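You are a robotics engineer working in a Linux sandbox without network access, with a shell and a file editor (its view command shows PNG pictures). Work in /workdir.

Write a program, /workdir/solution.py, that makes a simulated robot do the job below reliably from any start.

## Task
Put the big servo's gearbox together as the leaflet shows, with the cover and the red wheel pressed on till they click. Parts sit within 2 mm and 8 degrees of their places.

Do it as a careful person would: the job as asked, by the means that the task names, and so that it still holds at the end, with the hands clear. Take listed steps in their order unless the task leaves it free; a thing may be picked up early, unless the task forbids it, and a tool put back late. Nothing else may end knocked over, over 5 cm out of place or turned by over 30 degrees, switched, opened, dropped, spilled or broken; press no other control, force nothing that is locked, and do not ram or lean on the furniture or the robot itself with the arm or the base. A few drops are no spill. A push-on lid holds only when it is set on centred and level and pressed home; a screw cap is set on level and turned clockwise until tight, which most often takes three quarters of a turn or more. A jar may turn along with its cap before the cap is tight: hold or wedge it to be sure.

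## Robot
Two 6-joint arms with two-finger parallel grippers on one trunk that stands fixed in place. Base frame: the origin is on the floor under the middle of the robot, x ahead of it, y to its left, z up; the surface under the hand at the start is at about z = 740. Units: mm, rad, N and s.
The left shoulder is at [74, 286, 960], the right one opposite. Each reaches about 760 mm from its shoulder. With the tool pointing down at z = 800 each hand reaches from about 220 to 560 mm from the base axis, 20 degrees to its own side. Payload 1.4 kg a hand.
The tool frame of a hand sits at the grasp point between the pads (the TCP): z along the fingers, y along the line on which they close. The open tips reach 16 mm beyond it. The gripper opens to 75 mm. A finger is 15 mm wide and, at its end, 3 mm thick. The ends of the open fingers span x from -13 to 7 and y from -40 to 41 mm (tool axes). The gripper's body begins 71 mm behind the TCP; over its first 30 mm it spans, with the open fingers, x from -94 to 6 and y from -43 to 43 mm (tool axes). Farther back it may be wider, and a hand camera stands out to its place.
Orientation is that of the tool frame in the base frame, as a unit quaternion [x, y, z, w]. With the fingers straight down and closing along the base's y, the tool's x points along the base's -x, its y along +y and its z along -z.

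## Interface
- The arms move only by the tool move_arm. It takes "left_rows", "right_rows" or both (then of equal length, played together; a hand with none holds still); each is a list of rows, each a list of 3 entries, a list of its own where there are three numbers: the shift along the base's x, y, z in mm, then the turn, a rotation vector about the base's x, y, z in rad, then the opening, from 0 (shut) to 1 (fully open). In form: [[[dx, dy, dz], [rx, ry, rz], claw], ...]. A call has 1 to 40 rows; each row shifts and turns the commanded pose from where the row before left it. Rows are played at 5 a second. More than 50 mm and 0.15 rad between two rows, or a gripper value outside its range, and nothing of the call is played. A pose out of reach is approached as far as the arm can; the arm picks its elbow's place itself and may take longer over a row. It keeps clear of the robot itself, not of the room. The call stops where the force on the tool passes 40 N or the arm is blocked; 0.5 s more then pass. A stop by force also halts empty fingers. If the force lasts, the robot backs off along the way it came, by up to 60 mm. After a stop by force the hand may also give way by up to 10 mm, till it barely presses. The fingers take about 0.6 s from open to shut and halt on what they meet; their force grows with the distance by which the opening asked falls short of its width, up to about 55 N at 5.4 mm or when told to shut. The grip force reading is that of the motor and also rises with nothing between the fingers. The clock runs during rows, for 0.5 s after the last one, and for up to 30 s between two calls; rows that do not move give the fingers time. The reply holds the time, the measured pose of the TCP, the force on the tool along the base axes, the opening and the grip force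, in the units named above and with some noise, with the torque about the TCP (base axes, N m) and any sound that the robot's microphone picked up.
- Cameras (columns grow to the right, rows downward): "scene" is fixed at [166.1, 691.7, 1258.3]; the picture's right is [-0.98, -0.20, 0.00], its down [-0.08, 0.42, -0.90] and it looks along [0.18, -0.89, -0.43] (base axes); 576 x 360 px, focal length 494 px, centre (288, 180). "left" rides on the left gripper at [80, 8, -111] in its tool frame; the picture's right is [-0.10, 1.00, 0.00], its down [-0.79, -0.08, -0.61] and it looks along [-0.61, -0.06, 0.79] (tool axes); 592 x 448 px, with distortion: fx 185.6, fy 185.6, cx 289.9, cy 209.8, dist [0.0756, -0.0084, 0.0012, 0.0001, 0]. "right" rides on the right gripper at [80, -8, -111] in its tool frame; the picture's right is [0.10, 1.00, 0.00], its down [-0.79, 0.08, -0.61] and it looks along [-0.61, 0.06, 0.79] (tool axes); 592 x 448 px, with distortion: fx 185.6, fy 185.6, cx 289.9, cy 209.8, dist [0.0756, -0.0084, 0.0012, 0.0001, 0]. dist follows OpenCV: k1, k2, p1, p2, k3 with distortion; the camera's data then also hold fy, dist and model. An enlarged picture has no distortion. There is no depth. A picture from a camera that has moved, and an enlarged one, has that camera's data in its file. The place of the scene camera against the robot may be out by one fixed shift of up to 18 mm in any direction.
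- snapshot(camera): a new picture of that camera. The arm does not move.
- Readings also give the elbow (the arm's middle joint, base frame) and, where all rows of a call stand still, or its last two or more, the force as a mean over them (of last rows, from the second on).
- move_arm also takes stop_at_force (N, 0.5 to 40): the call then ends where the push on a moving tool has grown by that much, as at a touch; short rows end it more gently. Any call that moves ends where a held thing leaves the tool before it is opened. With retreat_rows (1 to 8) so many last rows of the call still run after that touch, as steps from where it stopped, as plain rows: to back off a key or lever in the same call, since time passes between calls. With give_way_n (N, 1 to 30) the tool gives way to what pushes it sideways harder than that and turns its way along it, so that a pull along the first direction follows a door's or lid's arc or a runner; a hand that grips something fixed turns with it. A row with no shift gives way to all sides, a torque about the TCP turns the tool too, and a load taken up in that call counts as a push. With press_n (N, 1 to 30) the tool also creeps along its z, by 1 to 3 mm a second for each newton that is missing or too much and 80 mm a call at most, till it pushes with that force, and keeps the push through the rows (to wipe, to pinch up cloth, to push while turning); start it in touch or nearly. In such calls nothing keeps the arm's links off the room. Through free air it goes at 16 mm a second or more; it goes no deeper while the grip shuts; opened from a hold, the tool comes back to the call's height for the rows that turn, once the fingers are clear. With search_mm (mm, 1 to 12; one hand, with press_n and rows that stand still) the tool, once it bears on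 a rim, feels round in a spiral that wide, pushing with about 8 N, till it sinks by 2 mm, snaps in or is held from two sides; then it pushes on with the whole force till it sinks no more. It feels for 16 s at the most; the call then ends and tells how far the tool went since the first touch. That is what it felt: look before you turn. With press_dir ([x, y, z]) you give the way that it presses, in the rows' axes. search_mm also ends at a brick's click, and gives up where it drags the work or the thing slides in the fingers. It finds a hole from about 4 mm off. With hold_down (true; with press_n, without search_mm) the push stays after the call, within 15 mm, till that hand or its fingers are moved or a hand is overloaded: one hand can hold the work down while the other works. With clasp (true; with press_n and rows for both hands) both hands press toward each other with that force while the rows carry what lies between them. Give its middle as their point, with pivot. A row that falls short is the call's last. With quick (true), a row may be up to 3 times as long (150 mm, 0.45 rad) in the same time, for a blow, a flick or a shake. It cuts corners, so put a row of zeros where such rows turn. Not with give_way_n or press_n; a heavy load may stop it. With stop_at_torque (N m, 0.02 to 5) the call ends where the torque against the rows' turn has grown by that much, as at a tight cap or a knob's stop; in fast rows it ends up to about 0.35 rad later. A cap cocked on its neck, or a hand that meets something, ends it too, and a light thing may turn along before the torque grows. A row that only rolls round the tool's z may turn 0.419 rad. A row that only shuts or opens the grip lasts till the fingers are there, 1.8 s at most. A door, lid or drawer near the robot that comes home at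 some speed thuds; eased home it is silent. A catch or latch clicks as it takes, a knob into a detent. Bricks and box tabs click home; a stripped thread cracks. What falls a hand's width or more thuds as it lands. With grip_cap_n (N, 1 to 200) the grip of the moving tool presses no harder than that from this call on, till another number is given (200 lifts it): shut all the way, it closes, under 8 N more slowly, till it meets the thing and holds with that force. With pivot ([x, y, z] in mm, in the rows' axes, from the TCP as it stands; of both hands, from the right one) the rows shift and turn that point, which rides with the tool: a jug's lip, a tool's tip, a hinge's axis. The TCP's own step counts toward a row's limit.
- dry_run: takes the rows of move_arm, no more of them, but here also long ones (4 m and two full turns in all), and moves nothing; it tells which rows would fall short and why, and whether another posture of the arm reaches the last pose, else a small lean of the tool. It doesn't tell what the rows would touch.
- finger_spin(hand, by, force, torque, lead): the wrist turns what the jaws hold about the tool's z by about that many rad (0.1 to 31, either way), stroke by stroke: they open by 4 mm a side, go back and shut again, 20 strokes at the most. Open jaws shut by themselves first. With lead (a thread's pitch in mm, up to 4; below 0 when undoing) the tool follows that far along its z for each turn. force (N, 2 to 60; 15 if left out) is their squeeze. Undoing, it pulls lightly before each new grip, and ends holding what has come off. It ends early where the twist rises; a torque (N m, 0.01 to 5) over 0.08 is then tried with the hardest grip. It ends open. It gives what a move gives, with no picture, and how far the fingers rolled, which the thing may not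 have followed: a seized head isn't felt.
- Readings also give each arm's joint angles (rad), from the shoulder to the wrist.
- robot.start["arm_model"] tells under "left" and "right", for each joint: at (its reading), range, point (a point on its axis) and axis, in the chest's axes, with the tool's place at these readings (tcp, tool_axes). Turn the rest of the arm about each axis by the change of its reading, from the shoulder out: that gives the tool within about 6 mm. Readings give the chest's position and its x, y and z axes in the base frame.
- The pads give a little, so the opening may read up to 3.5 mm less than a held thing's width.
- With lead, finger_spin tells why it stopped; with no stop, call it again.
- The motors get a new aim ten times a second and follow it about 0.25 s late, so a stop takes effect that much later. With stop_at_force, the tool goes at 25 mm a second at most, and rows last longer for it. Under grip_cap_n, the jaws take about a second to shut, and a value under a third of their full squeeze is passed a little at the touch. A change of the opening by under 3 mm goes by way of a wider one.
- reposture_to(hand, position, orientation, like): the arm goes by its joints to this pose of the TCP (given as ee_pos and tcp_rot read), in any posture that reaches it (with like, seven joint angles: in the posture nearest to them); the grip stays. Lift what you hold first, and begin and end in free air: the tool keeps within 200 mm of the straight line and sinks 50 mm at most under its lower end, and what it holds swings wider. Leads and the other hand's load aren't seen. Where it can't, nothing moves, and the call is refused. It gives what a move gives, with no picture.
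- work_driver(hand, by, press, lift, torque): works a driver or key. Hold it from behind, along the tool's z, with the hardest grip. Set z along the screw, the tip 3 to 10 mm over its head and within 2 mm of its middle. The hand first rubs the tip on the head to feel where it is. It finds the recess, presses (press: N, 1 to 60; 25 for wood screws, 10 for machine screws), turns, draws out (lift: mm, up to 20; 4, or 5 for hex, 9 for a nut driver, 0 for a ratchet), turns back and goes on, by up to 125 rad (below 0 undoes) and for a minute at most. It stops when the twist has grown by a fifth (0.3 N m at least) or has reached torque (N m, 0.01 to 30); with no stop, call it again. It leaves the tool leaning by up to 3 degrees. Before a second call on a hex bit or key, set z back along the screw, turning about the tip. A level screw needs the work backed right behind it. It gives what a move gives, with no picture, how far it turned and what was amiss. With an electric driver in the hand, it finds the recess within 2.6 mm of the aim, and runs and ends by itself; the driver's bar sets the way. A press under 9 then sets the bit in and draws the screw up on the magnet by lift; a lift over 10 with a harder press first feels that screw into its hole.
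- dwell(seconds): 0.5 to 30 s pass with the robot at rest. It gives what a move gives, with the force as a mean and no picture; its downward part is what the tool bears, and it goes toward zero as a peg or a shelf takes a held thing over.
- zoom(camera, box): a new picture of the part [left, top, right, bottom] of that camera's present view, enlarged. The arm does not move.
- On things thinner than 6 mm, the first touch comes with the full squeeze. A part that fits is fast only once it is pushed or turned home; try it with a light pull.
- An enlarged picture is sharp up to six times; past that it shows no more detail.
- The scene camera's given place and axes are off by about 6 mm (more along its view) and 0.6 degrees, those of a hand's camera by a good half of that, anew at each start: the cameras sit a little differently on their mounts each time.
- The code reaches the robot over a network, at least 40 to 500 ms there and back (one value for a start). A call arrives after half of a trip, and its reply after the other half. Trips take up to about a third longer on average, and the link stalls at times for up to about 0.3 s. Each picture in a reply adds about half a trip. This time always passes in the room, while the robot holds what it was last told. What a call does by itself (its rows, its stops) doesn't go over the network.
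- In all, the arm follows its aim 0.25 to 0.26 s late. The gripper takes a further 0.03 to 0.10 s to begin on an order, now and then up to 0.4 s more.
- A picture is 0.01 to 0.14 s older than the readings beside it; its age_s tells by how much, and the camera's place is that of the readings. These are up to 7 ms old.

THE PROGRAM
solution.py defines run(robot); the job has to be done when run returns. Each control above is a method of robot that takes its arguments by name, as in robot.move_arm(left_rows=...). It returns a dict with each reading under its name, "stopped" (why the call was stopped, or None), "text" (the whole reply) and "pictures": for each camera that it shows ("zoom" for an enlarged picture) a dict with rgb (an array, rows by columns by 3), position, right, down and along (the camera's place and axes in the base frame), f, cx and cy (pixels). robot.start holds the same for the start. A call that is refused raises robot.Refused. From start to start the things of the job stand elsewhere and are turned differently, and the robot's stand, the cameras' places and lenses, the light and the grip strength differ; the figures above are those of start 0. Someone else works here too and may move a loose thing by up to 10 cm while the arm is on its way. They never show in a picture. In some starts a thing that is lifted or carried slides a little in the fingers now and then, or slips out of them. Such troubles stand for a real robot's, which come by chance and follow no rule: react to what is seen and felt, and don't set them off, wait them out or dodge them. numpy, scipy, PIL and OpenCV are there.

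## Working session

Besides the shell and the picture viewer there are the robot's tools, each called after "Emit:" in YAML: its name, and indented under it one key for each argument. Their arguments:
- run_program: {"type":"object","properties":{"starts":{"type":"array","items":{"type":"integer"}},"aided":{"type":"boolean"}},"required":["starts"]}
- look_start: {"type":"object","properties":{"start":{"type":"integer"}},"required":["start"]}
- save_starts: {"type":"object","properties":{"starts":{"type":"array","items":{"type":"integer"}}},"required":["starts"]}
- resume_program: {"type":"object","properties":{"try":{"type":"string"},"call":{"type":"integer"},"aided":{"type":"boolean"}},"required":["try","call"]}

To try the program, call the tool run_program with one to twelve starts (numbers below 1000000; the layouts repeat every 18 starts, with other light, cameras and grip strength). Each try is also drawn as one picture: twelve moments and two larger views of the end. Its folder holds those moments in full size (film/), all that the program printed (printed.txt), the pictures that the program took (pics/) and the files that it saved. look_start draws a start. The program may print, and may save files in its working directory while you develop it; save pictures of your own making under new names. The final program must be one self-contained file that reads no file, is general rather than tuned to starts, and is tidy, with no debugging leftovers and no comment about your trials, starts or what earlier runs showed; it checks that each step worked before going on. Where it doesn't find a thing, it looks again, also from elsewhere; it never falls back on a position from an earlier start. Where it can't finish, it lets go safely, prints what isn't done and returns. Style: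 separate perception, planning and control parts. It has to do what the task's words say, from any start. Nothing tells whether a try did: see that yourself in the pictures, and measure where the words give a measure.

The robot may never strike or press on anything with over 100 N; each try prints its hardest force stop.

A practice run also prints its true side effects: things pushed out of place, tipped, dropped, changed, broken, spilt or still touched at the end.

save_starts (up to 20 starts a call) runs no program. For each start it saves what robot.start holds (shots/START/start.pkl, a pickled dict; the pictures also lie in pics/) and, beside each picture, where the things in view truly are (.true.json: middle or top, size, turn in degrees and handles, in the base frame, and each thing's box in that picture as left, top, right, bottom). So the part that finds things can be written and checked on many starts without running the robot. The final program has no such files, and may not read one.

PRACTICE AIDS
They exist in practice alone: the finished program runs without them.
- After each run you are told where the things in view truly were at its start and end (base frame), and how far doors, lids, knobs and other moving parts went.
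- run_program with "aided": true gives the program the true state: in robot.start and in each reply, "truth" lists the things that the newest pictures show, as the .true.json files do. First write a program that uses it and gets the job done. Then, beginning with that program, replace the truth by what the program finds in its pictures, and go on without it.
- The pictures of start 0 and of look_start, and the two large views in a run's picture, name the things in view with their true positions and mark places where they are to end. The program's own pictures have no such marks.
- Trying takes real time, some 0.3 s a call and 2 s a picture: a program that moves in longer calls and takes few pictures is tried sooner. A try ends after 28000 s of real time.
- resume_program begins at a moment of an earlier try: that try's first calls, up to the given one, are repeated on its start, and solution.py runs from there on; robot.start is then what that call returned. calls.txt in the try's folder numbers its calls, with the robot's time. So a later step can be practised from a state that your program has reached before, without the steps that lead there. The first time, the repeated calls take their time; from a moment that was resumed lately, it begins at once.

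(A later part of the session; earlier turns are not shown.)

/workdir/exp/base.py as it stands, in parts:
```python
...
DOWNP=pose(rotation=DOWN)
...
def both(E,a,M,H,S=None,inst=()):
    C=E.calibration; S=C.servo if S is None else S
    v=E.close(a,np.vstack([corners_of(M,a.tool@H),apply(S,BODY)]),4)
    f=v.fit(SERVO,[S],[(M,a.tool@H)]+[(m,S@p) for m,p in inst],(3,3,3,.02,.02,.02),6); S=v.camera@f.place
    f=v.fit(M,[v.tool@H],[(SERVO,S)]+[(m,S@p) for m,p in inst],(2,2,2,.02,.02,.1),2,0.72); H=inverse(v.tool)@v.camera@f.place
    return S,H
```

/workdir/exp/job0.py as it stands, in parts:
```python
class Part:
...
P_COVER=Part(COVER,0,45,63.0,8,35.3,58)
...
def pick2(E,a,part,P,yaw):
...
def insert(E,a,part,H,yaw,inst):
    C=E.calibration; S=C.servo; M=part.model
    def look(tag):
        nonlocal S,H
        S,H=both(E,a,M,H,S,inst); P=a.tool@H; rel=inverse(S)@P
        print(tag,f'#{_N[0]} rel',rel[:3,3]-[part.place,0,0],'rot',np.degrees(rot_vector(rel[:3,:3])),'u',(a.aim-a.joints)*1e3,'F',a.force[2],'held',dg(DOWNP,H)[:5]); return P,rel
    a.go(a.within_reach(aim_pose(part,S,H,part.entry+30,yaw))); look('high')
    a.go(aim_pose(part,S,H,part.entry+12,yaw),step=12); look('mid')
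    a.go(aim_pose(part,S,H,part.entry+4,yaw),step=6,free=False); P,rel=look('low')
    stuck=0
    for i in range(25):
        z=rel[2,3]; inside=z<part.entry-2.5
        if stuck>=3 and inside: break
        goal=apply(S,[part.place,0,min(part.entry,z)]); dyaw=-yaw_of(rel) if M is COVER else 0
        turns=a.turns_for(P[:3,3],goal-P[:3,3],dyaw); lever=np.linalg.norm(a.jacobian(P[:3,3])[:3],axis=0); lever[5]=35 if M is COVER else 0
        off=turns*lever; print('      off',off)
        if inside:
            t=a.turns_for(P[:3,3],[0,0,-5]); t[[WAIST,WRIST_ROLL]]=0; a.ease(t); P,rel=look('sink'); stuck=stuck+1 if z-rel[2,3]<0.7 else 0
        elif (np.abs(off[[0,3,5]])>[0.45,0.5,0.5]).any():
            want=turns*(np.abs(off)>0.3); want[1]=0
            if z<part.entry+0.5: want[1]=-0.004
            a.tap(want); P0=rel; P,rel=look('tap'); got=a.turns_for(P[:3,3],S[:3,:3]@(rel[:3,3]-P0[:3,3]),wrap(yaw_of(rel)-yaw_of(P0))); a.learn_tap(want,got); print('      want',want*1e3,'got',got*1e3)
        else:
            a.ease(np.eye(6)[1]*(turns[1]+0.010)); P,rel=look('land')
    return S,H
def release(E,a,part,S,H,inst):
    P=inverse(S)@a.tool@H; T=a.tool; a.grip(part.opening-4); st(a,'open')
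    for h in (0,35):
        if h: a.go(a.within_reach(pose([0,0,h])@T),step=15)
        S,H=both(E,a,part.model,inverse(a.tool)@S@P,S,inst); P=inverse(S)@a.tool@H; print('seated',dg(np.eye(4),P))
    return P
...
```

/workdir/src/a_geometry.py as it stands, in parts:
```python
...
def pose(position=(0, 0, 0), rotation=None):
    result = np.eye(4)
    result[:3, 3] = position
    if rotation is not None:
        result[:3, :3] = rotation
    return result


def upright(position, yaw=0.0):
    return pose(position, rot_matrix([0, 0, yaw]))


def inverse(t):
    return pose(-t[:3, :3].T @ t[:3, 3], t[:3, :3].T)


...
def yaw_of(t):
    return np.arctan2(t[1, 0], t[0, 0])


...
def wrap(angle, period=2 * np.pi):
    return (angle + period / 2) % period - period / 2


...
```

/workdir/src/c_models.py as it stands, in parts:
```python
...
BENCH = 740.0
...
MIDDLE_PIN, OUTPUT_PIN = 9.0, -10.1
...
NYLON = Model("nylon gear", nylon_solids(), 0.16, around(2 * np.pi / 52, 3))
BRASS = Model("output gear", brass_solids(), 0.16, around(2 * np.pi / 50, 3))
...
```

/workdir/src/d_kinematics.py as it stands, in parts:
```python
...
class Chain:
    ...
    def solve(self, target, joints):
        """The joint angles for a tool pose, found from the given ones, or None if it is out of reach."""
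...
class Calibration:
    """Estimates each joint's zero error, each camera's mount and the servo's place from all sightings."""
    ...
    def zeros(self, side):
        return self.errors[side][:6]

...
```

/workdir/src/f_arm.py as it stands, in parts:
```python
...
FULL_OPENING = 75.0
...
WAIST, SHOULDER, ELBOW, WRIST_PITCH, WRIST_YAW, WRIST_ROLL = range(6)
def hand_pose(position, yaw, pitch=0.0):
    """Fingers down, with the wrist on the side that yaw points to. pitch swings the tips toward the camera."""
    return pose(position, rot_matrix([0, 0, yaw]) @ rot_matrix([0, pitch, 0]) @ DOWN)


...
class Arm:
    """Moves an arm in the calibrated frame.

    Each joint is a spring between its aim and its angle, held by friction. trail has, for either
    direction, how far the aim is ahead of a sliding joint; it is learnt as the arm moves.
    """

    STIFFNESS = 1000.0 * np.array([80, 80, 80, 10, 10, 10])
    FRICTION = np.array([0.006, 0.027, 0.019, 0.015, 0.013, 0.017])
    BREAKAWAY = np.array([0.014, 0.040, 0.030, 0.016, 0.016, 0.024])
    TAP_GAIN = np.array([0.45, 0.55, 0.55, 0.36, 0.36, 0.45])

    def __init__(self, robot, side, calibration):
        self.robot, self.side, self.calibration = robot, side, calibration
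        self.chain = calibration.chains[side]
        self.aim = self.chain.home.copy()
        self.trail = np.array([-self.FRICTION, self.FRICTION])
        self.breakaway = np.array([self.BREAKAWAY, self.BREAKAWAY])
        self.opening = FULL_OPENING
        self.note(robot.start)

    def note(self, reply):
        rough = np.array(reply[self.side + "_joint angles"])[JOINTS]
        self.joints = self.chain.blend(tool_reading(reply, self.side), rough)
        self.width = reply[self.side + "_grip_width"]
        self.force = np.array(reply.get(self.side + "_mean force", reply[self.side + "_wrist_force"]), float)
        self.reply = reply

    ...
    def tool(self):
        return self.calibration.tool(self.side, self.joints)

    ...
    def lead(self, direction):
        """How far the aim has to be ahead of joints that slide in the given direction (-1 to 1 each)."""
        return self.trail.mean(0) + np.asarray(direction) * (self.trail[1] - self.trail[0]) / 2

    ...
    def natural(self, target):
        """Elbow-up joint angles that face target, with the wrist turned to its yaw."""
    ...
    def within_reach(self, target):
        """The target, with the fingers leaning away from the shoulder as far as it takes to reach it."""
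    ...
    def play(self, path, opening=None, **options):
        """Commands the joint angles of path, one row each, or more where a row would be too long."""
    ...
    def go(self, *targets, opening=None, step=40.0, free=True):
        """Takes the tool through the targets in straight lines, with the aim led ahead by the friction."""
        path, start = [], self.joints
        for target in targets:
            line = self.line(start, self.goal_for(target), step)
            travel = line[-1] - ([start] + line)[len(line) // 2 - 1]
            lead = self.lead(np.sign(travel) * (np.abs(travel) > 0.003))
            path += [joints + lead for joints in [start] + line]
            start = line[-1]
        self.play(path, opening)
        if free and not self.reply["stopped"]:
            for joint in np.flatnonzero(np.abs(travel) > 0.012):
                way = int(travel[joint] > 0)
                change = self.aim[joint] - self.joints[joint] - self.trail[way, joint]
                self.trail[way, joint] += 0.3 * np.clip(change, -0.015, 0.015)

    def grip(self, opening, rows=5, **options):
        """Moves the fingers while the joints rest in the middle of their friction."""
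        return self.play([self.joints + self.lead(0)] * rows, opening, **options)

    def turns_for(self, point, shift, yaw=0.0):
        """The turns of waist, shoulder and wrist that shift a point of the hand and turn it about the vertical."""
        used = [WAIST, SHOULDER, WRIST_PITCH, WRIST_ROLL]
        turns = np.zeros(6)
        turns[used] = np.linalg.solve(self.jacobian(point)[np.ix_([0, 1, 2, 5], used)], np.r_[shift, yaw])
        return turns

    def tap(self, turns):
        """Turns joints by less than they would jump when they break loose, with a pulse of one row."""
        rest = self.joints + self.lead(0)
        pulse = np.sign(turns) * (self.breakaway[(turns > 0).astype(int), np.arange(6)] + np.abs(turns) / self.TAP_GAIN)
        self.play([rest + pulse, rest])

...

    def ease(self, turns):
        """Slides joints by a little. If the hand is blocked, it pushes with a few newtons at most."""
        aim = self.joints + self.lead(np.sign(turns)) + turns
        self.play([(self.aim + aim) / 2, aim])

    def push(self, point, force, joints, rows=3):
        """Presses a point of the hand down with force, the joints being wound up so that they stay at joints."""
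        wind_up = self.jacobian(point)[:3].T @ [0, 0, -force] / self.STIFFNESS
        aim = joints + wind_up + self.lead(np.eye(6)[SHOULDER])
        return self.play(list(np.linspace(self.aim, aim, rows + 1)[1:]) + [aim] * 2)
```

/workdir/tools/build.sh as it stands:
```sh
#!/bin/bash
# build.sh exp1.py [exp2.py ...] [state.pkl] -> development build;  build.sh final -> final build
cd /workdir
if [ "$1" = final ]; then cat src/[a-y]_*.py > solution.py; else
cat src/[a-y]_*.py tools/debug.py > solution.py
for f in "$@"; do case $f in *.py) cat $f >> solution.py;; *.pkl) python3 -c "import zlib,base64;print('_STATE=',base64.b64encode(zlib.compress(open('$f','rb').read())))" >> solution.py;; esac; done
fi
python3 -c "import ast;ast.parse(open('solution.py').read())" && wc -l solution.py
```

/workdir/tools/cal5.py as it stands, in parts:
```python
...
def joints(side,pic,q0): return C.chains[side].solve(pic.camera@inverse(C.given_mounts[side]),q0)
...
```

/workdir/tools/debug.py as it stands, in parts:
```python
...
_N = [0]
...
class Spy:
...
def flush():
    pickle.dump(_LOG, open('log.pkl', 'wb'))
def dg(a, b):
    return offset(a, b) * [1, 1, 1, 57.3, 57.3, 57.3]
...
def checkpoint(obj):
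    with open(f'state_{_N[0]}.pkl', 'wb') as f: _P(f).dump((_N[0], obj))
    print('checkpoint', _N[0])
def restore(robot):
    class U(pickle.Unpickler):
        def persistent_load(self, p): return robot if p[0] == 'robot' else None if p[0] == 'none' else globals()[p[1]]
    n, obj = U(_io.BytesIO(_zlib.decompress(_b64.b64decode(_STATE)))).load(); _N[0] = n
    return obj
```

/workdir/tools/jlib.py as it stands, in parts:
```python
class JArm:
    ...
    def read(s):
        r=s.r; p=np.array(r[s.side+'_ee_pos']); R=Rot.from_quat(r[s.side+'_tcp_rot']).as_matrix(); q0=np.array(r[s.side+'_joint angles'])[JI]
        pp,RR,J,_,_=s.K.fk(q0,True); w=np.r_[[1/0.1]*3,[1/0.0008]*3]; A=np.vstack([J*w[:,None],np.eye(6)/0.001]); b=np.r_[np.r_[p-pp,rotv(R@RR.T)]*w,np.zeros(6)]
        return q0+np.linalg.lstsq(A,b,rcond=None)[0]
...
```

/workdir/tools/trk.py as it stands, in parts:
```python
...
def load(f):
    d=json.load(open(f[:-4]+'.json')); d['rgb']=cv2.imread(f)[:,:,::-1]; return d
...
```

View /workdir/view/a.png

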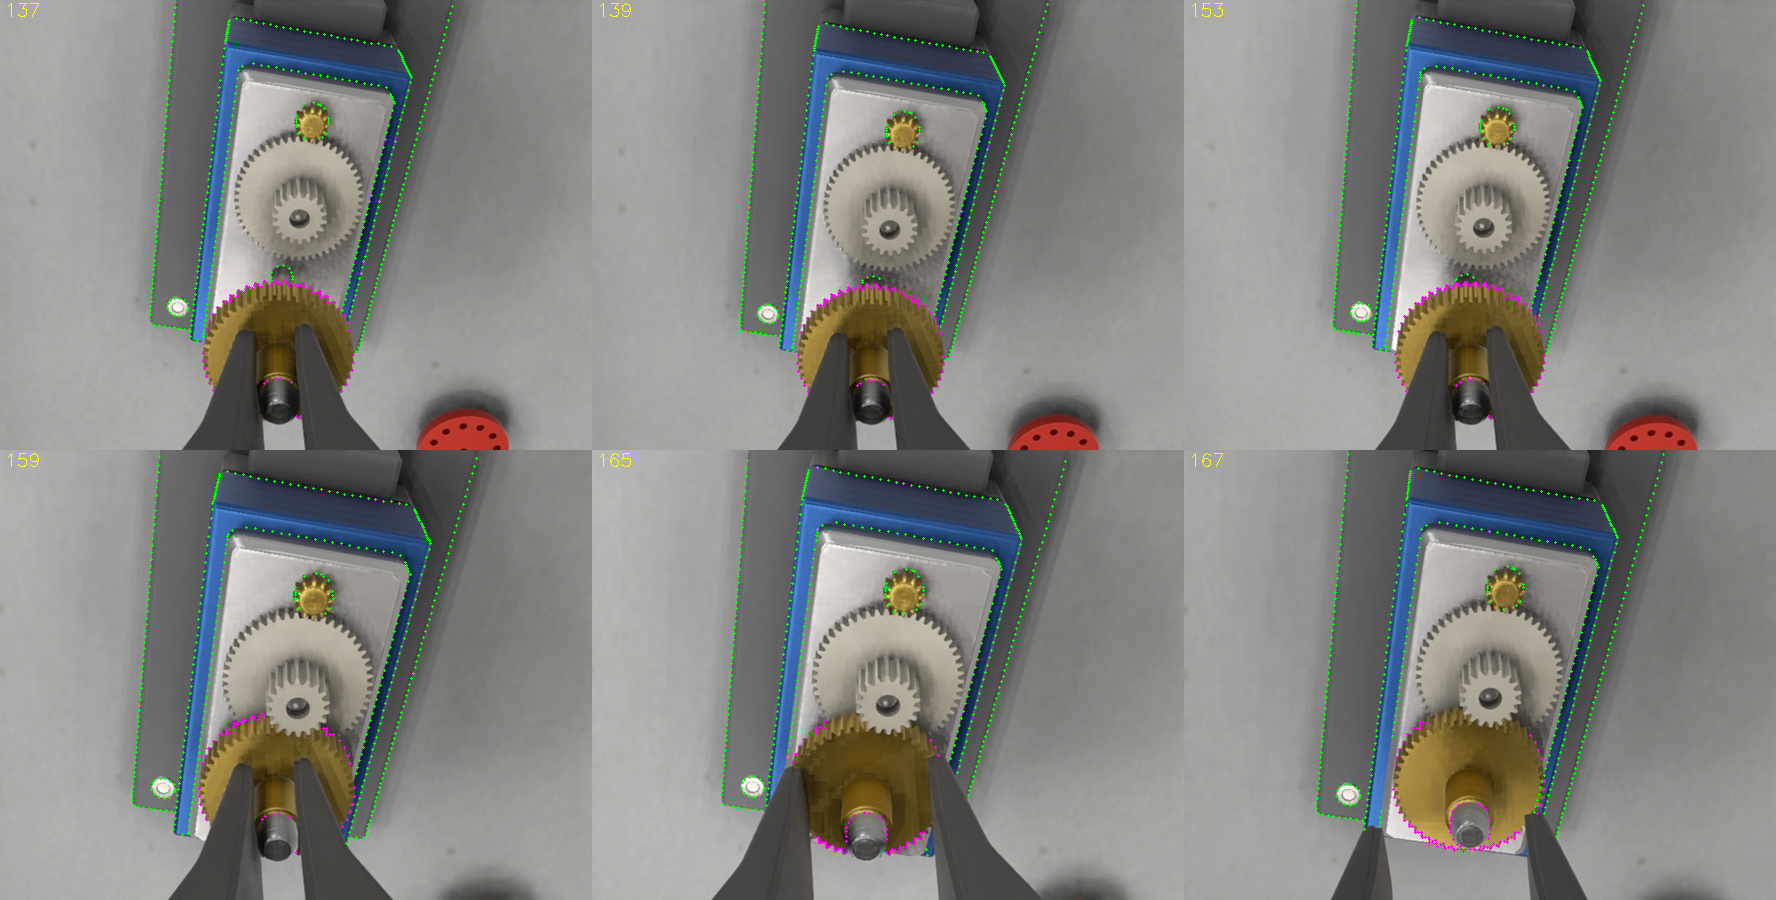

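```bash
cd /workdir && python3 - <<'EOF'
s=open('src/f_arm.py').read()
old=s[s.index('    def tap(self'):s.index('    def ease(')]
new='''    def creep(self, turns, enough):
        """Turns joints by less than they would jump when they break loose, with pulses that grow till they move."""
        goal, boost = self.joints + turns, np.zeros(6)
        for _ in range(6):
            before = self.joints
            left = (goal - before) * (turns != 0)
            way = np.sign(left) * (np.abs(left) > enough)
            if not way.any():
                break
            rest = before + self.lead(0)
            self.play([rest + way * (self.BREAKAWAY + boost + 1.5 * np.abs(left)), rest])
            progress = (self.joints - before) * way
            boost += np.where(progress < 0.3 * np.abs(left), 0.003, 0) * np.abs(way)
            boost[progress > np.abs(left)] = 0

'''
s=s.replace(old,new).replace('''    TAP_GAIN = np.array([0.45, 0.55, 0.55, 0.36, 0.36, 0.45])
''','').replace('''        self.breakaway = np.array([self.BREAKAWAY, self.BREAKAWAY])
''','').replace('[0.014, 0.040, 0.030, 0.016, 0.016, 0.024]','[0.012, 0.040, 0.030, 0.015, 0.015, 0.022]')
s=s.replace('''        """The turns of waist, shoulder and wrist that shift a point of the hand and turn it about the vertical."""
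        used = [WAIST, SHOULDER, WRIST_PITCH, WRIST_ROLL]''','''        """The turns of shoulder and wrist that shift a point of the hand and turn it about the vertical."""
        used = [SHOULDER, WRIST_PITCH, WRIST_YAW, WRIST_ROLL]''')
open('src/f_arm.py','w').write(s)
s=open('exp/job0.py').read()
old=s[s.index("        if inside:"):s.index("        else:\n            a.ease(np.eye(6)[1]")]
new='''        if inside:
            t=a.turns_for(P[:3,3],[0,0,-5]); t[[WRIST_YAW,WRIST_ROLL]]=0; a.ease(t); P,rel=look('sink'); stuck=stuck+1 if z-rel[2,3]<0.7 else 0
        elif (np.abs(off[3:])>0.6).any():
            want=turns*(np.abs(off)>0.3); want[1]=0
            if z<part.entry+0.5: want[1]=-0.004
            n=_N[0]; a.creep(want,0.3/np.maximum(lever,1)); n=_N[0]-n; P0=rel; P,rel=look('tap'); got=a.turns_for(P[:3,3],S[:3,:3]@(rel[:3,3]-P0[:3,3]),wrap(yaw_of(rel)-yaw_of(P0))); print('      want',want*1e3,'got',got*1e3,n)
'''
s=s.replace(old,new).replace("if stuck>=3 and inside","if stuck>=2 and inside"); open('exp/job0.py','w').write(s)
EOF
cat > exp/e7.py <<'EOF'
VERBOSE=0
def pressing(E,a,part,S,H,inst,forces):
    q0=a.joints.copy(); p=(a.tool@H)[:3,3]
    for F in forces:
        a.push(p,F,q0,1); T=a.tool
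        S,H=both(E,a,part.model,H,S,inst); rel=inverse(S)@a.tool@H
        print('press',F,f'#{_N[0]}','F',a.force,'dq',(a.joints-q0)*1e3,'rel',dg(np.eye(4),rel),'held',dg(DOWNP,H)[:5],a.width)
    return S,H
def run(robot):
    robot=Spy(robot)
    try:
        C,E,A=restore(robot); a=A['left']; inst=[(NYLON,pose([MIDDLE_PIN,0,52.2])),(BRASS,pose([OUTPUT_PIN,0,51]))]
        P=upright([244,-28,BENCH],np.radians(208)); yaw=np.radians(28)
        a.go(a.within_reach(pose([0,0,25])@a.tool),hand_pose([244,-28,880],yaw))
        H=pick2(E,a,P_COVER,P,yaw); checkpoint((C,E,A,H))
        S,H=insert(E,a,P_COVER,H,0,inst); checkpoint((C,E,A,S,H))
        S,H=pressing(E,a,P_COVER,S,H,inst,(3,6,10,14,18,22,26,0))
        release(E,a,P_COVER,S,H,inst)
        checkpoint((C,E,A))
    finally: flush()
EOF
tools/build.sh exp/base.py exp/job0.py exp/e7.py runs/019_start0/state_167.pkl
```

```text
1005 solution.py
```

Emit:
resume_program:
  try: "019_start0"
  call: 167
  aided: true

```text
start 0: the program ran to its end; ended at 605 s after 208 calls; force stops 0; side effects: none; picture: runs/020_start0/film.png
truly, at the start (base frame, mm): nylon gear middle [366.0, -244.0, 746.0], turned -35.0 degrees; output gear middle [247.0, 86.0, 753.0], turned -68.0 degrees; gear cover middle [244.0, -28.0, 751.0], turned 28.0 degrees; servo wheel middle [459.0, -116.0, 745.0], turned -132.0 degrees; new propeller middle [345.0, -350.0, 746.0], turned 0.0 degrees; spinner nut middle [280.0, -415.0, 755.0], turned -90.0 degrees; cracked propeller middle [215.0, -490.0, 746.0], turned -90.0 degrees; leaflet middle [659.0, -6.0, 873.0], turned -103.0 degrees
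truly, at the end (base frame, mm): nylon gear middle [385.0, -21.0, 798.0], turned -3.0 degrees; output gear middle [385.0, -40.0, 806.0], turned -86.0 degrees; gear cover middle [237.0, -259.0, 751.0], turned -2.0 degrees; servo wheel middle [459.0, -116.0, 745.0], turned -132.0 degrees; spinner nut middle [280.0, -415.0, 755.0], turned -90.0 degrees; new propeller middle [345.0, -350.0, 746.0], turned 0.0 degrees; cracked propeller middle [215.0, -490.0, 746.0], turned -90.0 degrees; leaflet middle [659.0, -6.0, 873.0], turned -103.0 degrees; scrap tray middle [335.0, -695.0, 752.0], turned -90.0 degrees; leaflet middle [634.0, -520.0, 873.0], turned -90.0 degrees
.    0.  ] got [  0.   -10.71   0.    -5.85  -1.51  -1.46] 6
      off [  0.   107.71   0.    22.7    0.41   0.1 ]
tap #348 rel [-21.53 -18.1  162.25] rot [-6.24  5.19  0.36] u [ -3.11   5.67 -17.14   4.9    1.69  -4.33] F 0.1 held [  0.26   0.01 -22.19  -0.54   0.15]
      want [ 0.    0.    0.   85.98  2.17  0.  ] got [ 0.   18.84  0.   14.81  1.85  4.35] 6
      off [ 0.   99.69  0.   16.62  0.05 -0.05]
tap #355 rel [-21.41 -17.68 162.17] rot [-6.19  5.17  0.33] u [ -3.57   2.64 -10.11   0.74  -0.44  -5.77] F -1.2 held [  0.26   0.01 -22.19  -0.43   0.16]
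      want [ 0.    0.    0.   62.95  0.   -0.  ] got [ 0.    0.07  0.    1.41 -1.41 -0.34] 6
checkpoint 355
press 3 #357 F [0.63 0.06 0.74] dq [ 1.56  5.18 28.   -3.01 -1.63  0.25] rel [-17.62 -14.3  153.46  -5.1    3.84   0.15] held [  0.19  -0.04 -22.08   0.59  -0.11] 37.1
press 6 #359 F [-0.03  0.51  0.85] dq [ 2.3  12.95 37.65 -8.41 -6.28  2.93] rel [-17.45 -12.86 147.89  -4.4    3.6    0.19] held [  0.19  -0.06 -22.12   0.53  -0.03] 37.1
press 10 #361 F [-0.72  0.43  0.4 ] dq [  2.17  48.44  43.48  -8.72 -22.34   3.69] rel [-16.74  -7.9  129.44  -1.97   2.26  -0.01] held [  0.12  -0.14 -22.02   0.65   0.28] 37.1
press 14 #363 F [-1.87  2.22  0.09] dq [  1.76  82.69  45.44 -10.96 -37.08   3.39] rel [-16.41  -4.16 113.59  -0.06   1.39  -0.02] held [  0.14  -0.14 -22.03   0.68   0.29] 37.1
press 18 #365 F [-0.19 -0.07  0.88] dq [  2.67  91.73  63.53 -30.6  -45.8    2.57] rel [-17.11  -2.74 104.76   0.41   1.35   0.12] held [  0.08   0.01 -21.92   0.86  -0.06] 37.1
press 22 #367 F [-0.45  0.25  0.5 ] dq [  2.81 124.69  80.5  -41.87 -64.29   2.15] rel [-16.8    2.75  84.41   2.7    0.21   0.11] held [  0.2   -0.07 -22.07   1.     0.05] 37.1
press 26 #369 F [-1.98  1.89  0.43] dq [  3.22 156.44  77.99 -49.18 -75.15   2.85] rel [-16.34   5.49  70.32   4.44  -0.77   0.05] held [  0.06  -0.12 -21.84   1.65   0.67] 37.1
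press 0 #371 F [-0.02 -0.23 -1.23] dq [  0.13  46.13 -14.     1.87 -13.4    1.89] rel [-22.69 -14.26 142.52  -4.08   4.23   0.24] held [  0.15  -0.06 -22.04   0.64   0.12] 37.1
   #372 text: heard: thud
open #372 t 601 [391.65 -55.54 901.21] e [-2.48  0.08 28.78 -7.6  -0.82 -2.76] F [ 1.62 -1.44  0.03] w 54.2 0.0
   fit#373 cover share 0.06 n 315 moved [-0.54 -3.1   0.21  0.07  0.05  1.88] 0.4s
seated [-23.46 -16.16 143.67  -3.94   4.21   2.19]
   fit#375 cover share 0.06 n 327 moved [-0.19 -1.63  0.27 -0.08  0.02  0.2 ] 0.5s
seated [-25.65 -16.47 144.4   -4.03   4.17   2.32]
checkpoint 375
```

```bash
cd /workdir; cat runs/020_start0/printed.txt
```

```text
hover #169 t 309 [240.81 -26.22 811.66] e [ -7.15 -24.33  -8.68  15.11   2.9   -9.59] F [-0.1  0.7  0.9] w 57.5 0.0
[-0.02  3.07  2.34 -0.52 -0.1  -0.49]
part [238.57 -25.12 735.9 ] 0.13930434544836007 0.9704142011834319
hover #171 t 312 [236.78 -24.26 772.69] e [ -8.86 -25.57  -8.12   9.83   2.16  13.37] F [-0.4  0.3  2.1] w 57.5 0.1
[-0.79  1.59  1.21 -0.03 -0.12  0.19]
part [238.27 -25.06 736.21] 0.5692559481448681 0.7941176470588235
down [-0.98 -1.68  0.56  0.17 -0.17 -0.24]
before [  0.37   0.61 -22.86  -0.28   0.01 179.48] 0.8609467455621301
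shut #175 t 318 [239.42 -26.74 759.9 ] e [-2.75  3.53  2.02 -1.93 -0.33  1.65] F [ 0.02 -0.18  0.11] w 37.2 55.2
up #176 t 320 [236.95 -25.22 871.25] e [ -9.19  23.84  28.14 -23.13  -0.02   7.19] F [ 0.9 -0.1 -1.8] w 37.2 54.4
held [  0.22  -0.04 -22.04   0.76   0.32 179.24] 0.8734693877551021
checkpoint 177
high #179 rel [-0.6  -0.13 96.73] rot [-0.57  0.74 -0.29] u [-10.44  22.23  -9.12   3.81  -5.73 -16.23] F -0.2 held [  0.38   0.   -22.22   0.4   -0.16]
mid #181 rel [-0.2   0.98 74.59] rot [ 0.24 -0.09  0.54] u [-4.45 22.74 10.68 -9.97 -0.97  3.96] F 1.5 held [  0.48  -0.06 -22.28   0.63   0.12]
low #183 rel [-1.21 -0.27 66.89] rot [ 0.18  0.06 -0.22] u [ -0.94  -4.38  23.02 -17.98   2.48 -16.23] F 1.2 held [  0.5   -0.1  -22.32   0.56   0.22]
      off [ 0.    4.17  0.   -0.34  0.75  0.13]
tap #190 rel [-3.33 -2.79 69.93] rot [-0.49  0.19 -0.15] u [-3.68 -0.21 -1.13  0.44 -0.93 -5.58] F -0.1 held [  0.34   0.02 -22.1    1.05  -0.03]
      want [ 0.    0.    0.   -1.27  3.92  0.  ] got [ 0.   -7.17  0.   -8.5   2.97  1.15] 6
      off [0.   7.54 0.   1.96 0.18 0.09]
tap #197 rel [-9.53 -8.22 81.04] rot [-1.5   1.53  0.14] u [-3.06 -0.26  7.44 -3.38 -0.13 -5.16] F -0.3 held [  0.28  -0.05 -22.07   0.96   0.12]
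      want [0.   0.   0.   7.41 0.   0.  ] got [  0.   -25.19   0.   -18.93   0.96   4.61] 6
      off [ 0.   19.42  0.    7.19  0.   -0.07]
tap #201 rel [-5.28 -4.36 83.21] rot [-0.66  0.7   0.05] u [-3.54 -0.47 -0.2  -2.46  0.07 -5.61] F -0.5 held [  0.35  -0.04 -22.19   0.66   0.09]
      want [ 0.    0.    0.   27.18  0.   -0.  ] got [ 0.   -3.46  0.   23.66 -1.39 -1.25] 3
      off [ 0.   21.2   0.    0.89  0.26 -0.03]
tap #208 rel [-12.49 -10.46  98.36] rot [-1.85  2.04  0.03] u [-4.22  1.75  7.88 -5.32 -0.43 -5.64] F -1.0 held [  0.24  -0.09 -22.09   1.01   0.32]
      want [ 0.    0.    0.    3.37  0.   -0.  ] got [  0.   -33.82   0.   -20.64  -0.89  -0.83] 6
      off [ 0.   37.06  0.    7.12  0.41  0.  ]
tap #215 rel [-19.8  -15.91 116.66] rot [-3.59  3.85 -0.04] u [-3.79 -0.78 13.94 -2.66  0.09 -5.51] F -0.8 held [  0.22  -0.09 -22.13   0.57   0.2 ]
      want [ 0.    0.    0.   26.94  2.16  0.  ] got [  0.   -39.55   0.   -19.25  -3.78  -2.36] 6
      off [ 0.   55.42  0.   13.82  0.94  0.08]
tap #222 rel [-22.84 -19.78 144.93] rot [-5.3   5.34  0.17] u [ -3.59  -1.73  30.82 -12.56  -0.05  -5.53] F -1.5 held [  0.22   0.03 -22.16   0.54  -0.15]
      want [ 0.    0.    0.   52.26  4.92  0.  ] got [  0.   -59.33   0.    -2.37   4.96   0.93] 6
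      off [ 0.   82.74  0.   17.84 -0.03  0.05]
tap #229 rel [-21.28 -18.37 161.77] rot [-5.68  5.93  0.27] u [ -3.79   1.97 -10.09   0.09  -0.4   -5.36] F -0.4 held [  0.27   0.02 -22.19   0.46  -0.1 ]
      want [ 0.    0.    0.   67.48 -0.    0.  ] got [  0.   -35.84   0.    15.26  -0.47   0.92] 6
      off [ 0.   99.13  0.   16.77  0.08  0.01]
tap #236 rel [-24.56 -20.78 167.65] rot [-6.33  6.73  0.22] u [-2.91  0.37  2.14 -4.94 -0.05 -4.71] F -1.2 held [  0.29  -0.03 -22.21   0.46   0.07]
      want [ 0.    0.    0.   63.42  0.    0.  ] got [  0.   -12.17   0.   -12.86  -1.89  -1.89] 6
      off [  0.   104.43   0.    21.36   0.26   0.08]
tap #243 rel [-27.22 -22.71 170.48] rot [-6.87  7.44  0.17] u [-3.84  4.02 -9.54  2.93  0.34 -4.86] F -1.0 held [  0.27  -0.05 -22.17   0.43   0.23]
      want [ 0.    0.    0.   80.77  0.    0.  ] got [  0.    -5.64   0.   -11.19  -1.64  -1.94] 6
      off [  0.   106.66   0.    25.07   0.4    0.16]
tap #250 rel [-27.29 -22.75 166.65] rot [-6.67  6.95  0.15] u [ -4.4    1.77 -34.23  12.11  -0.71  -5.55] F 0.1 held [  0.18  -0.06 -22.14   0.93   0.23]
      want [ 0.    0.    0.   94.81  2.11  0.  ] got [ 0.    8.03  0.   -1.85 -0.02  0.36] 6
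      off [  0.   103.04   0.    24.7    0.42   0.14]
tap #257 rel [-29.49 -24.27 175.77] rot [-7.34  8.16  0.14] u [-3.26  6.41  5.49 -2.24  0.33 -5.44] F -0.5 held [  0.24  -0.13 -22.09   0.53   0.5 ]
      want [ 0.    0.    0.   93.42  2.18  0.  ] got [  0.   -18.74   0.    -6.95  -1.8   -2.01] 6
      off [  0.   111.22   0.    28.64   0.81   0.21]
tap #264 rel [-25.91 -21.34 164.75] rot [-6.37  6.66  0.23] u [ -3.5    0.61 -17.24   2.95  -0.04  -5.86] F -0.5 held [  0.22  -0.05 -22.16   0.67   0.25]
      want [  0.     0.     0.   108.34   4.26   0.  ] got [ 0.   22.84  0.   12.57  1.15  4.07] 6
      off [  0.   101.51   0.    22.55   0.51   0.07]
tap #271 rel [-25.23 -20.48 165.67] rot [-6.31  6.57  0.27] u [-3.46  0.58 -5.32  1.9   0.56 -4.36] F -0.3 held [  0.25  -0.02 -22.2    0.52   0.11]
      want [ 0.    0.    0.   85.29  2.69  0.  ] got [ 0.   -2.09  0.    4.4  -1.02  1.02] 6
      off [  0.   102.6    0.    21.45   0.78   0.04]
tap #278 rel [-25.13 -20.86 168.02] rot [-6.44  6.61  0.18] u [-3.65  3.64 -6.35 -0.35 -0.89 -4.69] F 0.0 held [  0.24  -0.09 -22.18   0.58   0.29]
      want [ 0.    0.    0.   81.13  4.11  0.  ] got [ 0.   -4.83  0.    0.44  1.56 -1.91] 6
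      off [  0.   104.78   0.    21.84   0.55   0.1 ]
tap #285 rel [-25.24 -21.04 168.05] rot [-6.51  6.59  0.23] u [-2.47  2.07 -8.66  0.93  0.   -4.9 ] F -0.1 held [  0.25  -0.07 -22.17   0.61   0.29]
      want [ 0.    0.    0.   82.62  2.87  0.  ] got [ 0.   -0.01  0.   -0.85  0.46  0.71] 6
      off [  0.   104.76   0.    22.06   0.4    0.08]
tap #292 rel [-22.85 -19.03 165.08] rot [-6.06  6.06  0.31] u [ -4.37  -4.02  32.55 -20.83  -0.95  -4.81] F -1.3 held [  0.31  -0.07 -22.27   0.32   0.15]
      want [ 0.    0.    0.   83.49  2.09  0.  ] got [ 0.    6.11  0.   10.39  0.44  2.26] 6
      off [  0.   102.28   0.    18.64   0.38  -0.  ]
tap #299 rel [-28.73 -24.61 177.25] rot [-7.77  7.88  0.13] u [-4.12  4.17  7.62 -6.08 -0.03 -5.26] F -1.0 held [  0.25  -0.14 -22.11   0.51   0.47]
      want [ 0.    0.    0.   70.52  2.02 -0.  ] got [  0.   -24.04   0.   -26.38   1.27  -7.25] 6
      off [  0.   112.54   0.    28.46   0.02   0.25]
tap #306 rel [-27.96 -23.55 175.5 ] rot [-7.45  7.52  0.14] u [-4.31  3.62 -9.91 -2.99 -1.12 -5.13] F -1.1 held [  0.22  -0.15 -22.13   0.54   0.56]
      want [  0.     0.     0.   107.77   0.     0.  ] got [ 0.    3.38  0.    4.2  -1.45  1.28] 6
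      off [  0.   111.2    0.    26.85   0.27   0.21]
tap #313 rel [-26.94 -22.41 165.02] rot [-6.79  6.59  0.2 ] u [ -4.56   4.7  -39.73  10.23  -0.32  -5.36] F 0.4 held [  0.24  -0.1  -22.16   0.63   0.41]
      want [  0.     0.     0.   101.68   0.     0.  ] got [ 0.   21.78  0.    1.1  -0.61  3.  ] 6
      off [  0.   101.6    0.    23.91   0.31   0.11]
tap #320 rel [-27.56 -22.88 173.26] rot [-7.22  7.2   0.16] u [ -3.53   6.46 -18.51   4.23  -0.92  -5.09] F 0.6 held [  0.23  -0.15 -22.1    0.54   0.58]
      want [ 0.    0.    0.   90.51  1.62  0.  ] got [  0.   -17.19   0.     0.13  -0.54  -1.88] 6
      off [  0.   109.27   0.    25.69   0.33   0.17]
tap #327 rel [-27.66 -22.67 174.53] rot [-7.35  7.34  0.1 ] u [-4.66  5.35  4.78 -4.43 -0.64 -5.72] F -1.3 held [  0.26  -0.15 -22.18   0.48   0.52]
      want [ 0.    0.    0.   97.29  1.74  0.  ] got [ 0.   -2.76  0.    0.81 -1.39 -1.07] 6
      off [  0.   110.49   0.    25.86   0.7    0.21]
tap #334 rel [-23.79 -20.05 166.02] rot [-6.46  5.98  0.25] u [ -3.93   2.16 -13.09   1.28  -0.9   -4.66] F -1.1 held [  0.26  -0.08 -22.16   0.51   0.4 ]
      want [ 0.    0.    0.   97.9   3.65  0.  ] got [ 0.   17.86  0.   13.63  3.48  4.58] 6
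      off [  0.   103.     0.    20.07   0.18   0.05]
tap #341 rel [-25.54 -21.22 171.15] rot [-7.04  6.42  0.22] u [ -4.17   4.4  -13.    -1.2   -0.64  -5.77] F -1.7 held [  0.22  -0.09 -22.19   0.71   0.27]
      want [ 0.    0.    0.   76.04  0.    0.  ] got [  0.   -10.71   0.    -5.85  -1.51  -1.46] 6
      off [  0.   107.71   0.    22.7    0.41   0.1 ]
tap #348 rel [-21.53 -18.1  162.25] rot [-6.24  5.19  0.36] u [ -3.11   5.67 -17.14   4.9    1.69  -4.33] F 0.1 held [  0.26   0.01 -22.19  -0.54   0.15]
      want [ 0.    0.    0.   85.98  2.17  0.  ] got [ 0.   18.84  0.   14.81  1.85  4.35] 6
      off [ 0.   99.69  0.   16.62  0.05 -0.05]
tap #355 rel [-21.41 -17.68 162.17] rot [-6.19  5.17  0.33] u [ -3.57   2.64 -10.11   0.74  -0.44  -5.77] F -1.2 held [  0.26   0.01 -22.19  -0.43   0.16]
      want [ 0.    0.    0.   62.95  0.   -0.  ] got [ 0.    0.07  0.    1.41 -1.41 -0.34] 6
checkpoint 355
press 3 #357 F [0.63 0.06 0.74] dq [ 1.56  5.18 28.   -3.01 -1.63  0.25] rel [-17.62 -14.3  153.46  -5.1    3.84   0.15] held [  0.19  -0.04 -22.08   0.59  -0.11] 37.1
press 6 #359 F [-0.03  0.51  0.85] dq [ 2.3  12.95 37.65 -8.41 -6.28  2.93] rel [-17.45 -12.86 147.89  -4.4    3.6    0.19] held [  0.19  -0.06 -22.12   0.53  -0.03] 37.1
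press 10 #361 F [-0.72  0.43  0.4 ] dq [  2.17  48.44  43.48  -8.72 -22.34   3.69] rel [-16.74  -7.9  129.44  -1.97   2.26  -0.01] held [  0.12  -0.14 -22.02   0.65   0.28] 37.1
press 14 #363 F [-1.87  2.22  0.09] dq [  1.76  82.69  45.44 -10.96 -37.08   3.39] rel [-16.41  -4.16 113.59  -0.06   1.39  -0.02] held [  0.14  -0.14 -22.03   0.68   0.29] 37.1
press 18 #365 F [-0.19 -0.07  0.88] dq [  2.67  91.73  63.53 -30.6  -45.8    2.57] rel [-17.11  -2.74 104.76   0.41   1.35   0.12] held [  0.08   0.01 -21.92   0.86  -0.06] 37.1
press 22 #367 F [-0.45  0.25  0.5 ] dq [  2.81 124.69  80.5  -41.87 -64.29   2.15] rel [-16.8    2.75  84.41   2.7    0.21   0.11] held [  0.2   -0.07 -22.07   1.     0.05] 37.1
press 26 #369 F [-1.98  1.89  0.43] dq [  3.22 156.44  77.99 -49.18 -75.15   2.85] rel [-16.34   5.49  70.32   4.44  -0.77   0.05] held [  0.06  -0.12 -21.84   1.65   0.67] 37.1
press 0 #371 F [-0.02 -0.23 -1.23] dq [  0.13  46.13 -14.     1.87 -13.4    1.89] rel [-22.69 -14.26 142.52  -4.08   4.23   0.24] held [  0.15  -0.06 -22.04   0.64   0.12] 37.1
   #372 text: heard: thud
open #372 t 601 [391.65 -55.54 901.21] e [-2.48  0.08 28.78 -7.6  -0.82 -2.76] F [ 1.62 -1.44  0.03] w 54.2 0.0
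   fit#373 cover share 0.06 n 315 moved [-0.54 -3.1   0.21  0.07  0.05  1.88] 0.4s
seated [-23.46 -16.16 143.67  -3.94   4.21   2.19]
   fit#375 cover share 0.06 n 327 moved [-0.19 -1.63  0.27 -0.08  0.02  0.2 ] 0.5s
seated [-25.65 -16.47 144.4   -4.03   4.17   2.32]
checkpoint 375
```

```bash
cd /workdir && python3 - <<'EOF'
s=open('src/f_arm.py').read()
s=s.replace('''        self.opening = FULL_OPENING
        self.note(robot.start)
''','''        self.opening = FULL_OPENING
        self.note(robot.start)
        self.rest = self.joints
''')
s=s.replace('''        self.play(path, opening)
        if free''','''        self.play(path, opening)
        self.rest = self.joints
        if free''')
s=s.replace("[self.joints + self.lead(0)] * rows","[self.rest + self.lead(0)] * rows")
s=s.replace('''            rest = before + self.lead(0)
            self.play([rest + way * (self.BREAKAWAY + boost + 1.5 * np.abs(left)), rest])
''','''            aim = self.rest + self.lead(0)
            self.play([aim + way * (self.BREAKAWAY + boost + 1.5 * np.minimum(np.abs(left), 0.015)), aim])
            self.rest = np.where(way, self.joints, self.rest)
''')
s=s.replace('''        aim = self.joints + self.lead(np.sign(turns)) + turns
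        self.play([(self.aim + aim) / 2, aim])
''','''        aim = np.where(turns, self.joints, self.rest) + self.lead(np.sign(turns)) + turns
        self.play([(self.aim + aim) / 2, aim])
        self.rest = np.where(turns, self.joints, self.rest)
''')
s=s.replace('''    def push(self, point, force, joints, rows=3):
        """Presses a point of the hand down with force, the joints being wound up so that they stay at joints."""''','''    def push(self, point, force, rows=3):
        """Presses a point of the hand down with force. Each joint is wound up by its share, so the hand stays put."""''').replace("aim = joints + wind_up","aim = self.rest + wind_up")
open('src/f_arm.py','w').write(s)
s=open('exp/job0.py').read()
s=s.replace("        if inside:\n","        if z>part.entry+15 or np.abs(off[3:]).max()>6: raise RuntimeError('astray')\n        if inside:\n").replace("range(25)","range(16)")
s=s.replace("    return S,H\ndef release","    if not inside: raise RuntimeError('not in')\n    return S,H\ndef release")
open('exp/job0.py','w').write(s)
s=open('exp/e7.py').read()
s=s.replace("a.push(p,F,q0,1)","a.push(p,F,1)")
s=s.replace("C,E,A=restore(robot); a=A['left'];","C,E,A,H=restore(robot); a=A['left']; a.rest=a.joints; print(a.trail*1e3);")
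s=s.replace(s[s.index("        P=upright([244"):s.index("        S,H=insert")],"")
open('exp/e7.py','w').write(s)
EOF
tools/build.sh exp/base.py exp/job0.py exp/e7.py runs/020_start0/state_177.pkl; cat > tools/reach2.py <<'EOF'
exec(open('/workdir/tools/dev.py').read())
start=pickle.load(open('shots/0/start.pkl','rb'))
class R: pass
r=R(); r.start=start; C=Calibration(start); a=Arm(r,'right',C)
for yaw in (0,0.8,1.57):
 for pitch in (0,-0.2,-0.4):
  for z in (760,830):
    row=[]
    for d in range(280,620,30):
        T=hand_pose([74+d,-286,z],yaw,pitch); q=a.chain.solve(T,a.natural(T))
        row.append('   - ' if q is None else f'{q[2]:5.2f}')
    print(f'{yaw:4.1f} {pitch:4.1f}',z,*row)
print(' '*13,*[f'{d:5d}' for d in range(280,620,30)])
EOF
python3 tools/reach2.py
```

```text
1008 solution.py
 0.0  0.0 760  2.04  1.89  1.73  1.54  1.34  1.09  0.75    -     -     -     -     - 
 0.0  0.0 830  1.96  1.81  1.65  1.46  1.25  0.98  0.54    -     -     -     -     - 
 0.0 -0.2 760  2.27  2.13  1.98  1.83  1.66  1.47  1.25  0.98  0.51    -     -     - 
 0.0 -0.2 830  2.18  2.04  1.90  1.74  1.57  1.38  1.15  0.84    -     -     -     - 
 0.0 -0.4 760  2.48  2.35  2.22  2.08  1.93  1.77  1.59  1.39  1.16  0.85    -     - 
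 0.0 -0.4 830  2.39  2.26  2.13  2.00  1.85  1.69  1.51  1.31  1.06  0.69    -     - 
 0.8  0.0 760  2.09  1.94  1.79  1.61  1.42  1.19  0.90    -     -     -     -     - 
 0.8  0.0 830  2.01  1.86  1.71  1.53  1.33  1.09  0.76    -     -     -     -     - 
 0.8 -0.2 760  2.26  2.12  1.98  1.82  1.65  1.46  1.24  0.96  0.47    -     -     - 
 0.8 -0.2 830  2.17  2.04  1.89  1.74  1.56  1.37  1.14  0.82    -     -     -     - 
 0.8 -0.4 760  2.42  2.28  2.15  2.00  1.85  1.68  1.49  1.28  1.01  0.60    -     - 
 0.8 -0.4 830  2.32  2.19  2.06  1.92  1.76  1.60  1.41  1.18  0.89    -     -     - 
 1.6  0.0 760  2.22  2.09  1.94  1.78  1.61  1.41  1.19  0.89    -     -     -     - 
 1.6  0.0 830  2.14  2.00  1.86  1.70  1.53  1.33  1.09  0.75    -     -     -     - 
 1.6 -0.2 760  2.25  2.11  1.96  1.80  1.63  1.44  1.21  0.93  0.30    -     -     - 
 1.6 -0.2 830  2.15  2.02  1.87  1.72  1.54  1.35  1.11  0.78    -     -     -     - 
 1.6 -0.4 760  2.24  2.10  1.95  1.80  1.62  1.43  1.21  0.92    -     -     -     - 
 1.6 -0.4 830  2.15  2.02  1.87  1.71  1.54  1.34  1.10  0.77    -     -     -     - 
                280   310   340   370   400   430   460   490   520   550   580   610
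```

Emit:
resume_program:
  try: "020_start0"
  call: 177
  aided: true

```text
start 0: the program ran to its end; ended at 373 s after 34 calls; force stops 0; side effects: none; picture: runs/021_start0/film.png
truly, at the start (base frame, mm): nylon gear middle [366.0, -244.0, 746.0], turned -35.0 degrees; output gear middle [247.0, 86.0, 753.0], turned -68.0 degrees; gear cover middle [244.0, -28.0, 751.0], turned 28.0 degrees; servo wheel middle [459.0, -116.0, 745.0], turned -132.0 degrees; new propeller middle [345.0, -350.0, 746.0], turned 0.0 degrees; spinner nut middle [280.0, -415.0, 755.0], turned -90.0 degrees; cracked propeller middle [215.0, -490.0, 746.0], turned -90.0 degrees; leaflet middle [659.0, -6.0, 873.0], turned -103.0 degrees
truly, at the end (base frame, mm): nylon gear middle [385.0, -21.0, 798.0], turned -5.0 degrees; output gear middle [385.0, -40.0, 806.0], turned -94.0 degrees; gear cover middle [384.0, -29.0, 804.0], turned -91.0 degrees; servo wheel middle [459.0, -116.0, 745.0], turned -132.0 degrees; spinner nut middle [280.0, -415.0, 755.0], turned -90.0 degrees; new propeller middle [345.0, -350.0, 746.0], turned 0.0 degrees; cracked propeller middle [215.0, -490.0, 746.0], turned -90.0 degrees; leaflet middle [659.0, -6.0, 873.0], turned -103.0 degrees; scrap tray middle [335.0, -695.0, 752.0], turned -90.0 degrees; leaflet middle [634.0, -520.0, 873.0], turned -90.0 degrees

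land #185 rel [ 0.77  1.65 58.93] rot [ 0.55 -0.43  0.68] u [-3.96 26.35 -6.08  2.29 -0.84 -4.06] F 0.4 held [  0.4   -0.06 -22.43   0.58   0.03]
      off [ 0.   -0.14  0.   -1.3   0.37 -0.41]
sink #187 rel [ 2.08  2.32 54.11] rot [ 0.48 -1.65  0.67] u [ -3.94  21.27  -3.37 -18.05  -0.24  -4.35] F 1.5 held [ -0.11   0.19 -21.89   0.86  -0.41]
      off [ 0.   -0.43  0.   -2.64  0.05 -0.4 ]
sink #189 rel [ 1.75  2.05 54.33] rot [ 0.68 -1.97  0.42] u [ -3.9   34.24  -1.73 -19.9   -0.25  -4.32] F 2.4 held [ -0.33   0.11 -21.63   1.18  -0.04]
      off [ 0.   -0.36  0.   -2.36  0.2  -0.25]
sink #191 rel [ 1.69  1.99 54.37] rot [ 0.82 -2.04  0.37] u [ -3.17  34.49   0.35 -22.36  -0.05  -4.26] F 3.3 held [ -0.41   0.08 -21.55   1.18   0.18]
checkpoint 191
press 3 #193 F [-2.07  2.35  4.51] dq [-0.08  0.92 -1.22  1.26 -0.71 -0.13] rel [ 1.72  1.87 54.27  0.85 -2.14  0.38] held [ -0.6    0.1  -21.33   1.37   0.18] 37.2
press 6 #195 F [-2.86  3.15  6.82] dq [-0.2   4.72 -5.77  4.71 -1.66 -0.3 ] rel [ 1.79  1.79 54.54  1.09 -2.33  0.24] held [ -0.79   0.06 -21.12   1.53   0.43] 37.2
press 10 #197 F [ 0.15  0.31 11.45] dq [ 0.88  7.26 -8.51  4.26 -2.85  0.12] rel [ 1.86  1.71 54.59  1.07 -2.27  0.24] held [ -0.91   0.1  -20.96   1.74   0.39] 37.2
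press 14 #199 F [-1.74  2.09 14.62] dq [ 1.44  9.   -8.27  3.33 -2.88 -0.09] rel [ 2.    1.67 54.82  1.12 -2.31  0.12] held [ -1.09   0.1  -20.78   1.95   0.53] 37.2
press 18 #201 F [-0.36  0.57 20.4 ] dq [  0.54  14.02 -15.53   7.78  -3.12   0.47] rel [ 2.04  1.59 55.17  1.25 -2.66 -0.09] held [ -1.3    0.08 -20.52   2.08   0.7 ] 37.2
press 22 #203 F [ 0.35 -0.16 24.09] dq [  0.83  14.59 -13.96   5.91  -3.83   0.27] rel [ 2.24  1.46 55.29  1.47 -2.7  -0.26] held [ -1.62   0.07 -20.17   2.4    0.97] 37.2
press 26 #205 F [-0.77  0.83 26.57] dq [  0.18  16.67 -11.98   6.95  -4.07   0.16] rel [ 2.28  1.37 55.49  1.57 -2.67 -0.3 ] held [ -1.81   0.08 -19.98   2.29   1.22] 37.2
press 0 #207 F [ 0.68 -1.32  6.98] dq [ -0.69   6.53 -12.89   8.32   0.4   -0.13] rel [ 2.12  1.59 55.45  1.35 -2.62 -0.18] held [ -1.31   0.03 -20.53   2.07   0.85] 37.2
open #208 t 368 [378.38 -34.19 815.12] e [ -1.51   6.97 -12.79  11.09   1.01  -0.71] F [ 0.18 -0.54  0.05] w 54.0 0.0
   fit#209 cover share 0.60 n 248 moved [ 0.39 -1.81 -1.43  0.07  0.85 -1.94] 0.8s
seated [ 1.02  1.18 52.86  1.66 -1.71 -1.8 ]
   fit#211 cover share 0.60 n 205 moved [ 1.63 -0.45 -0.54  0.21  0.12  0.43] 0.7s
seated [ 0.66  1.35 53.09  1.76 -1.34 -1.26]
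checkpoint 211
```

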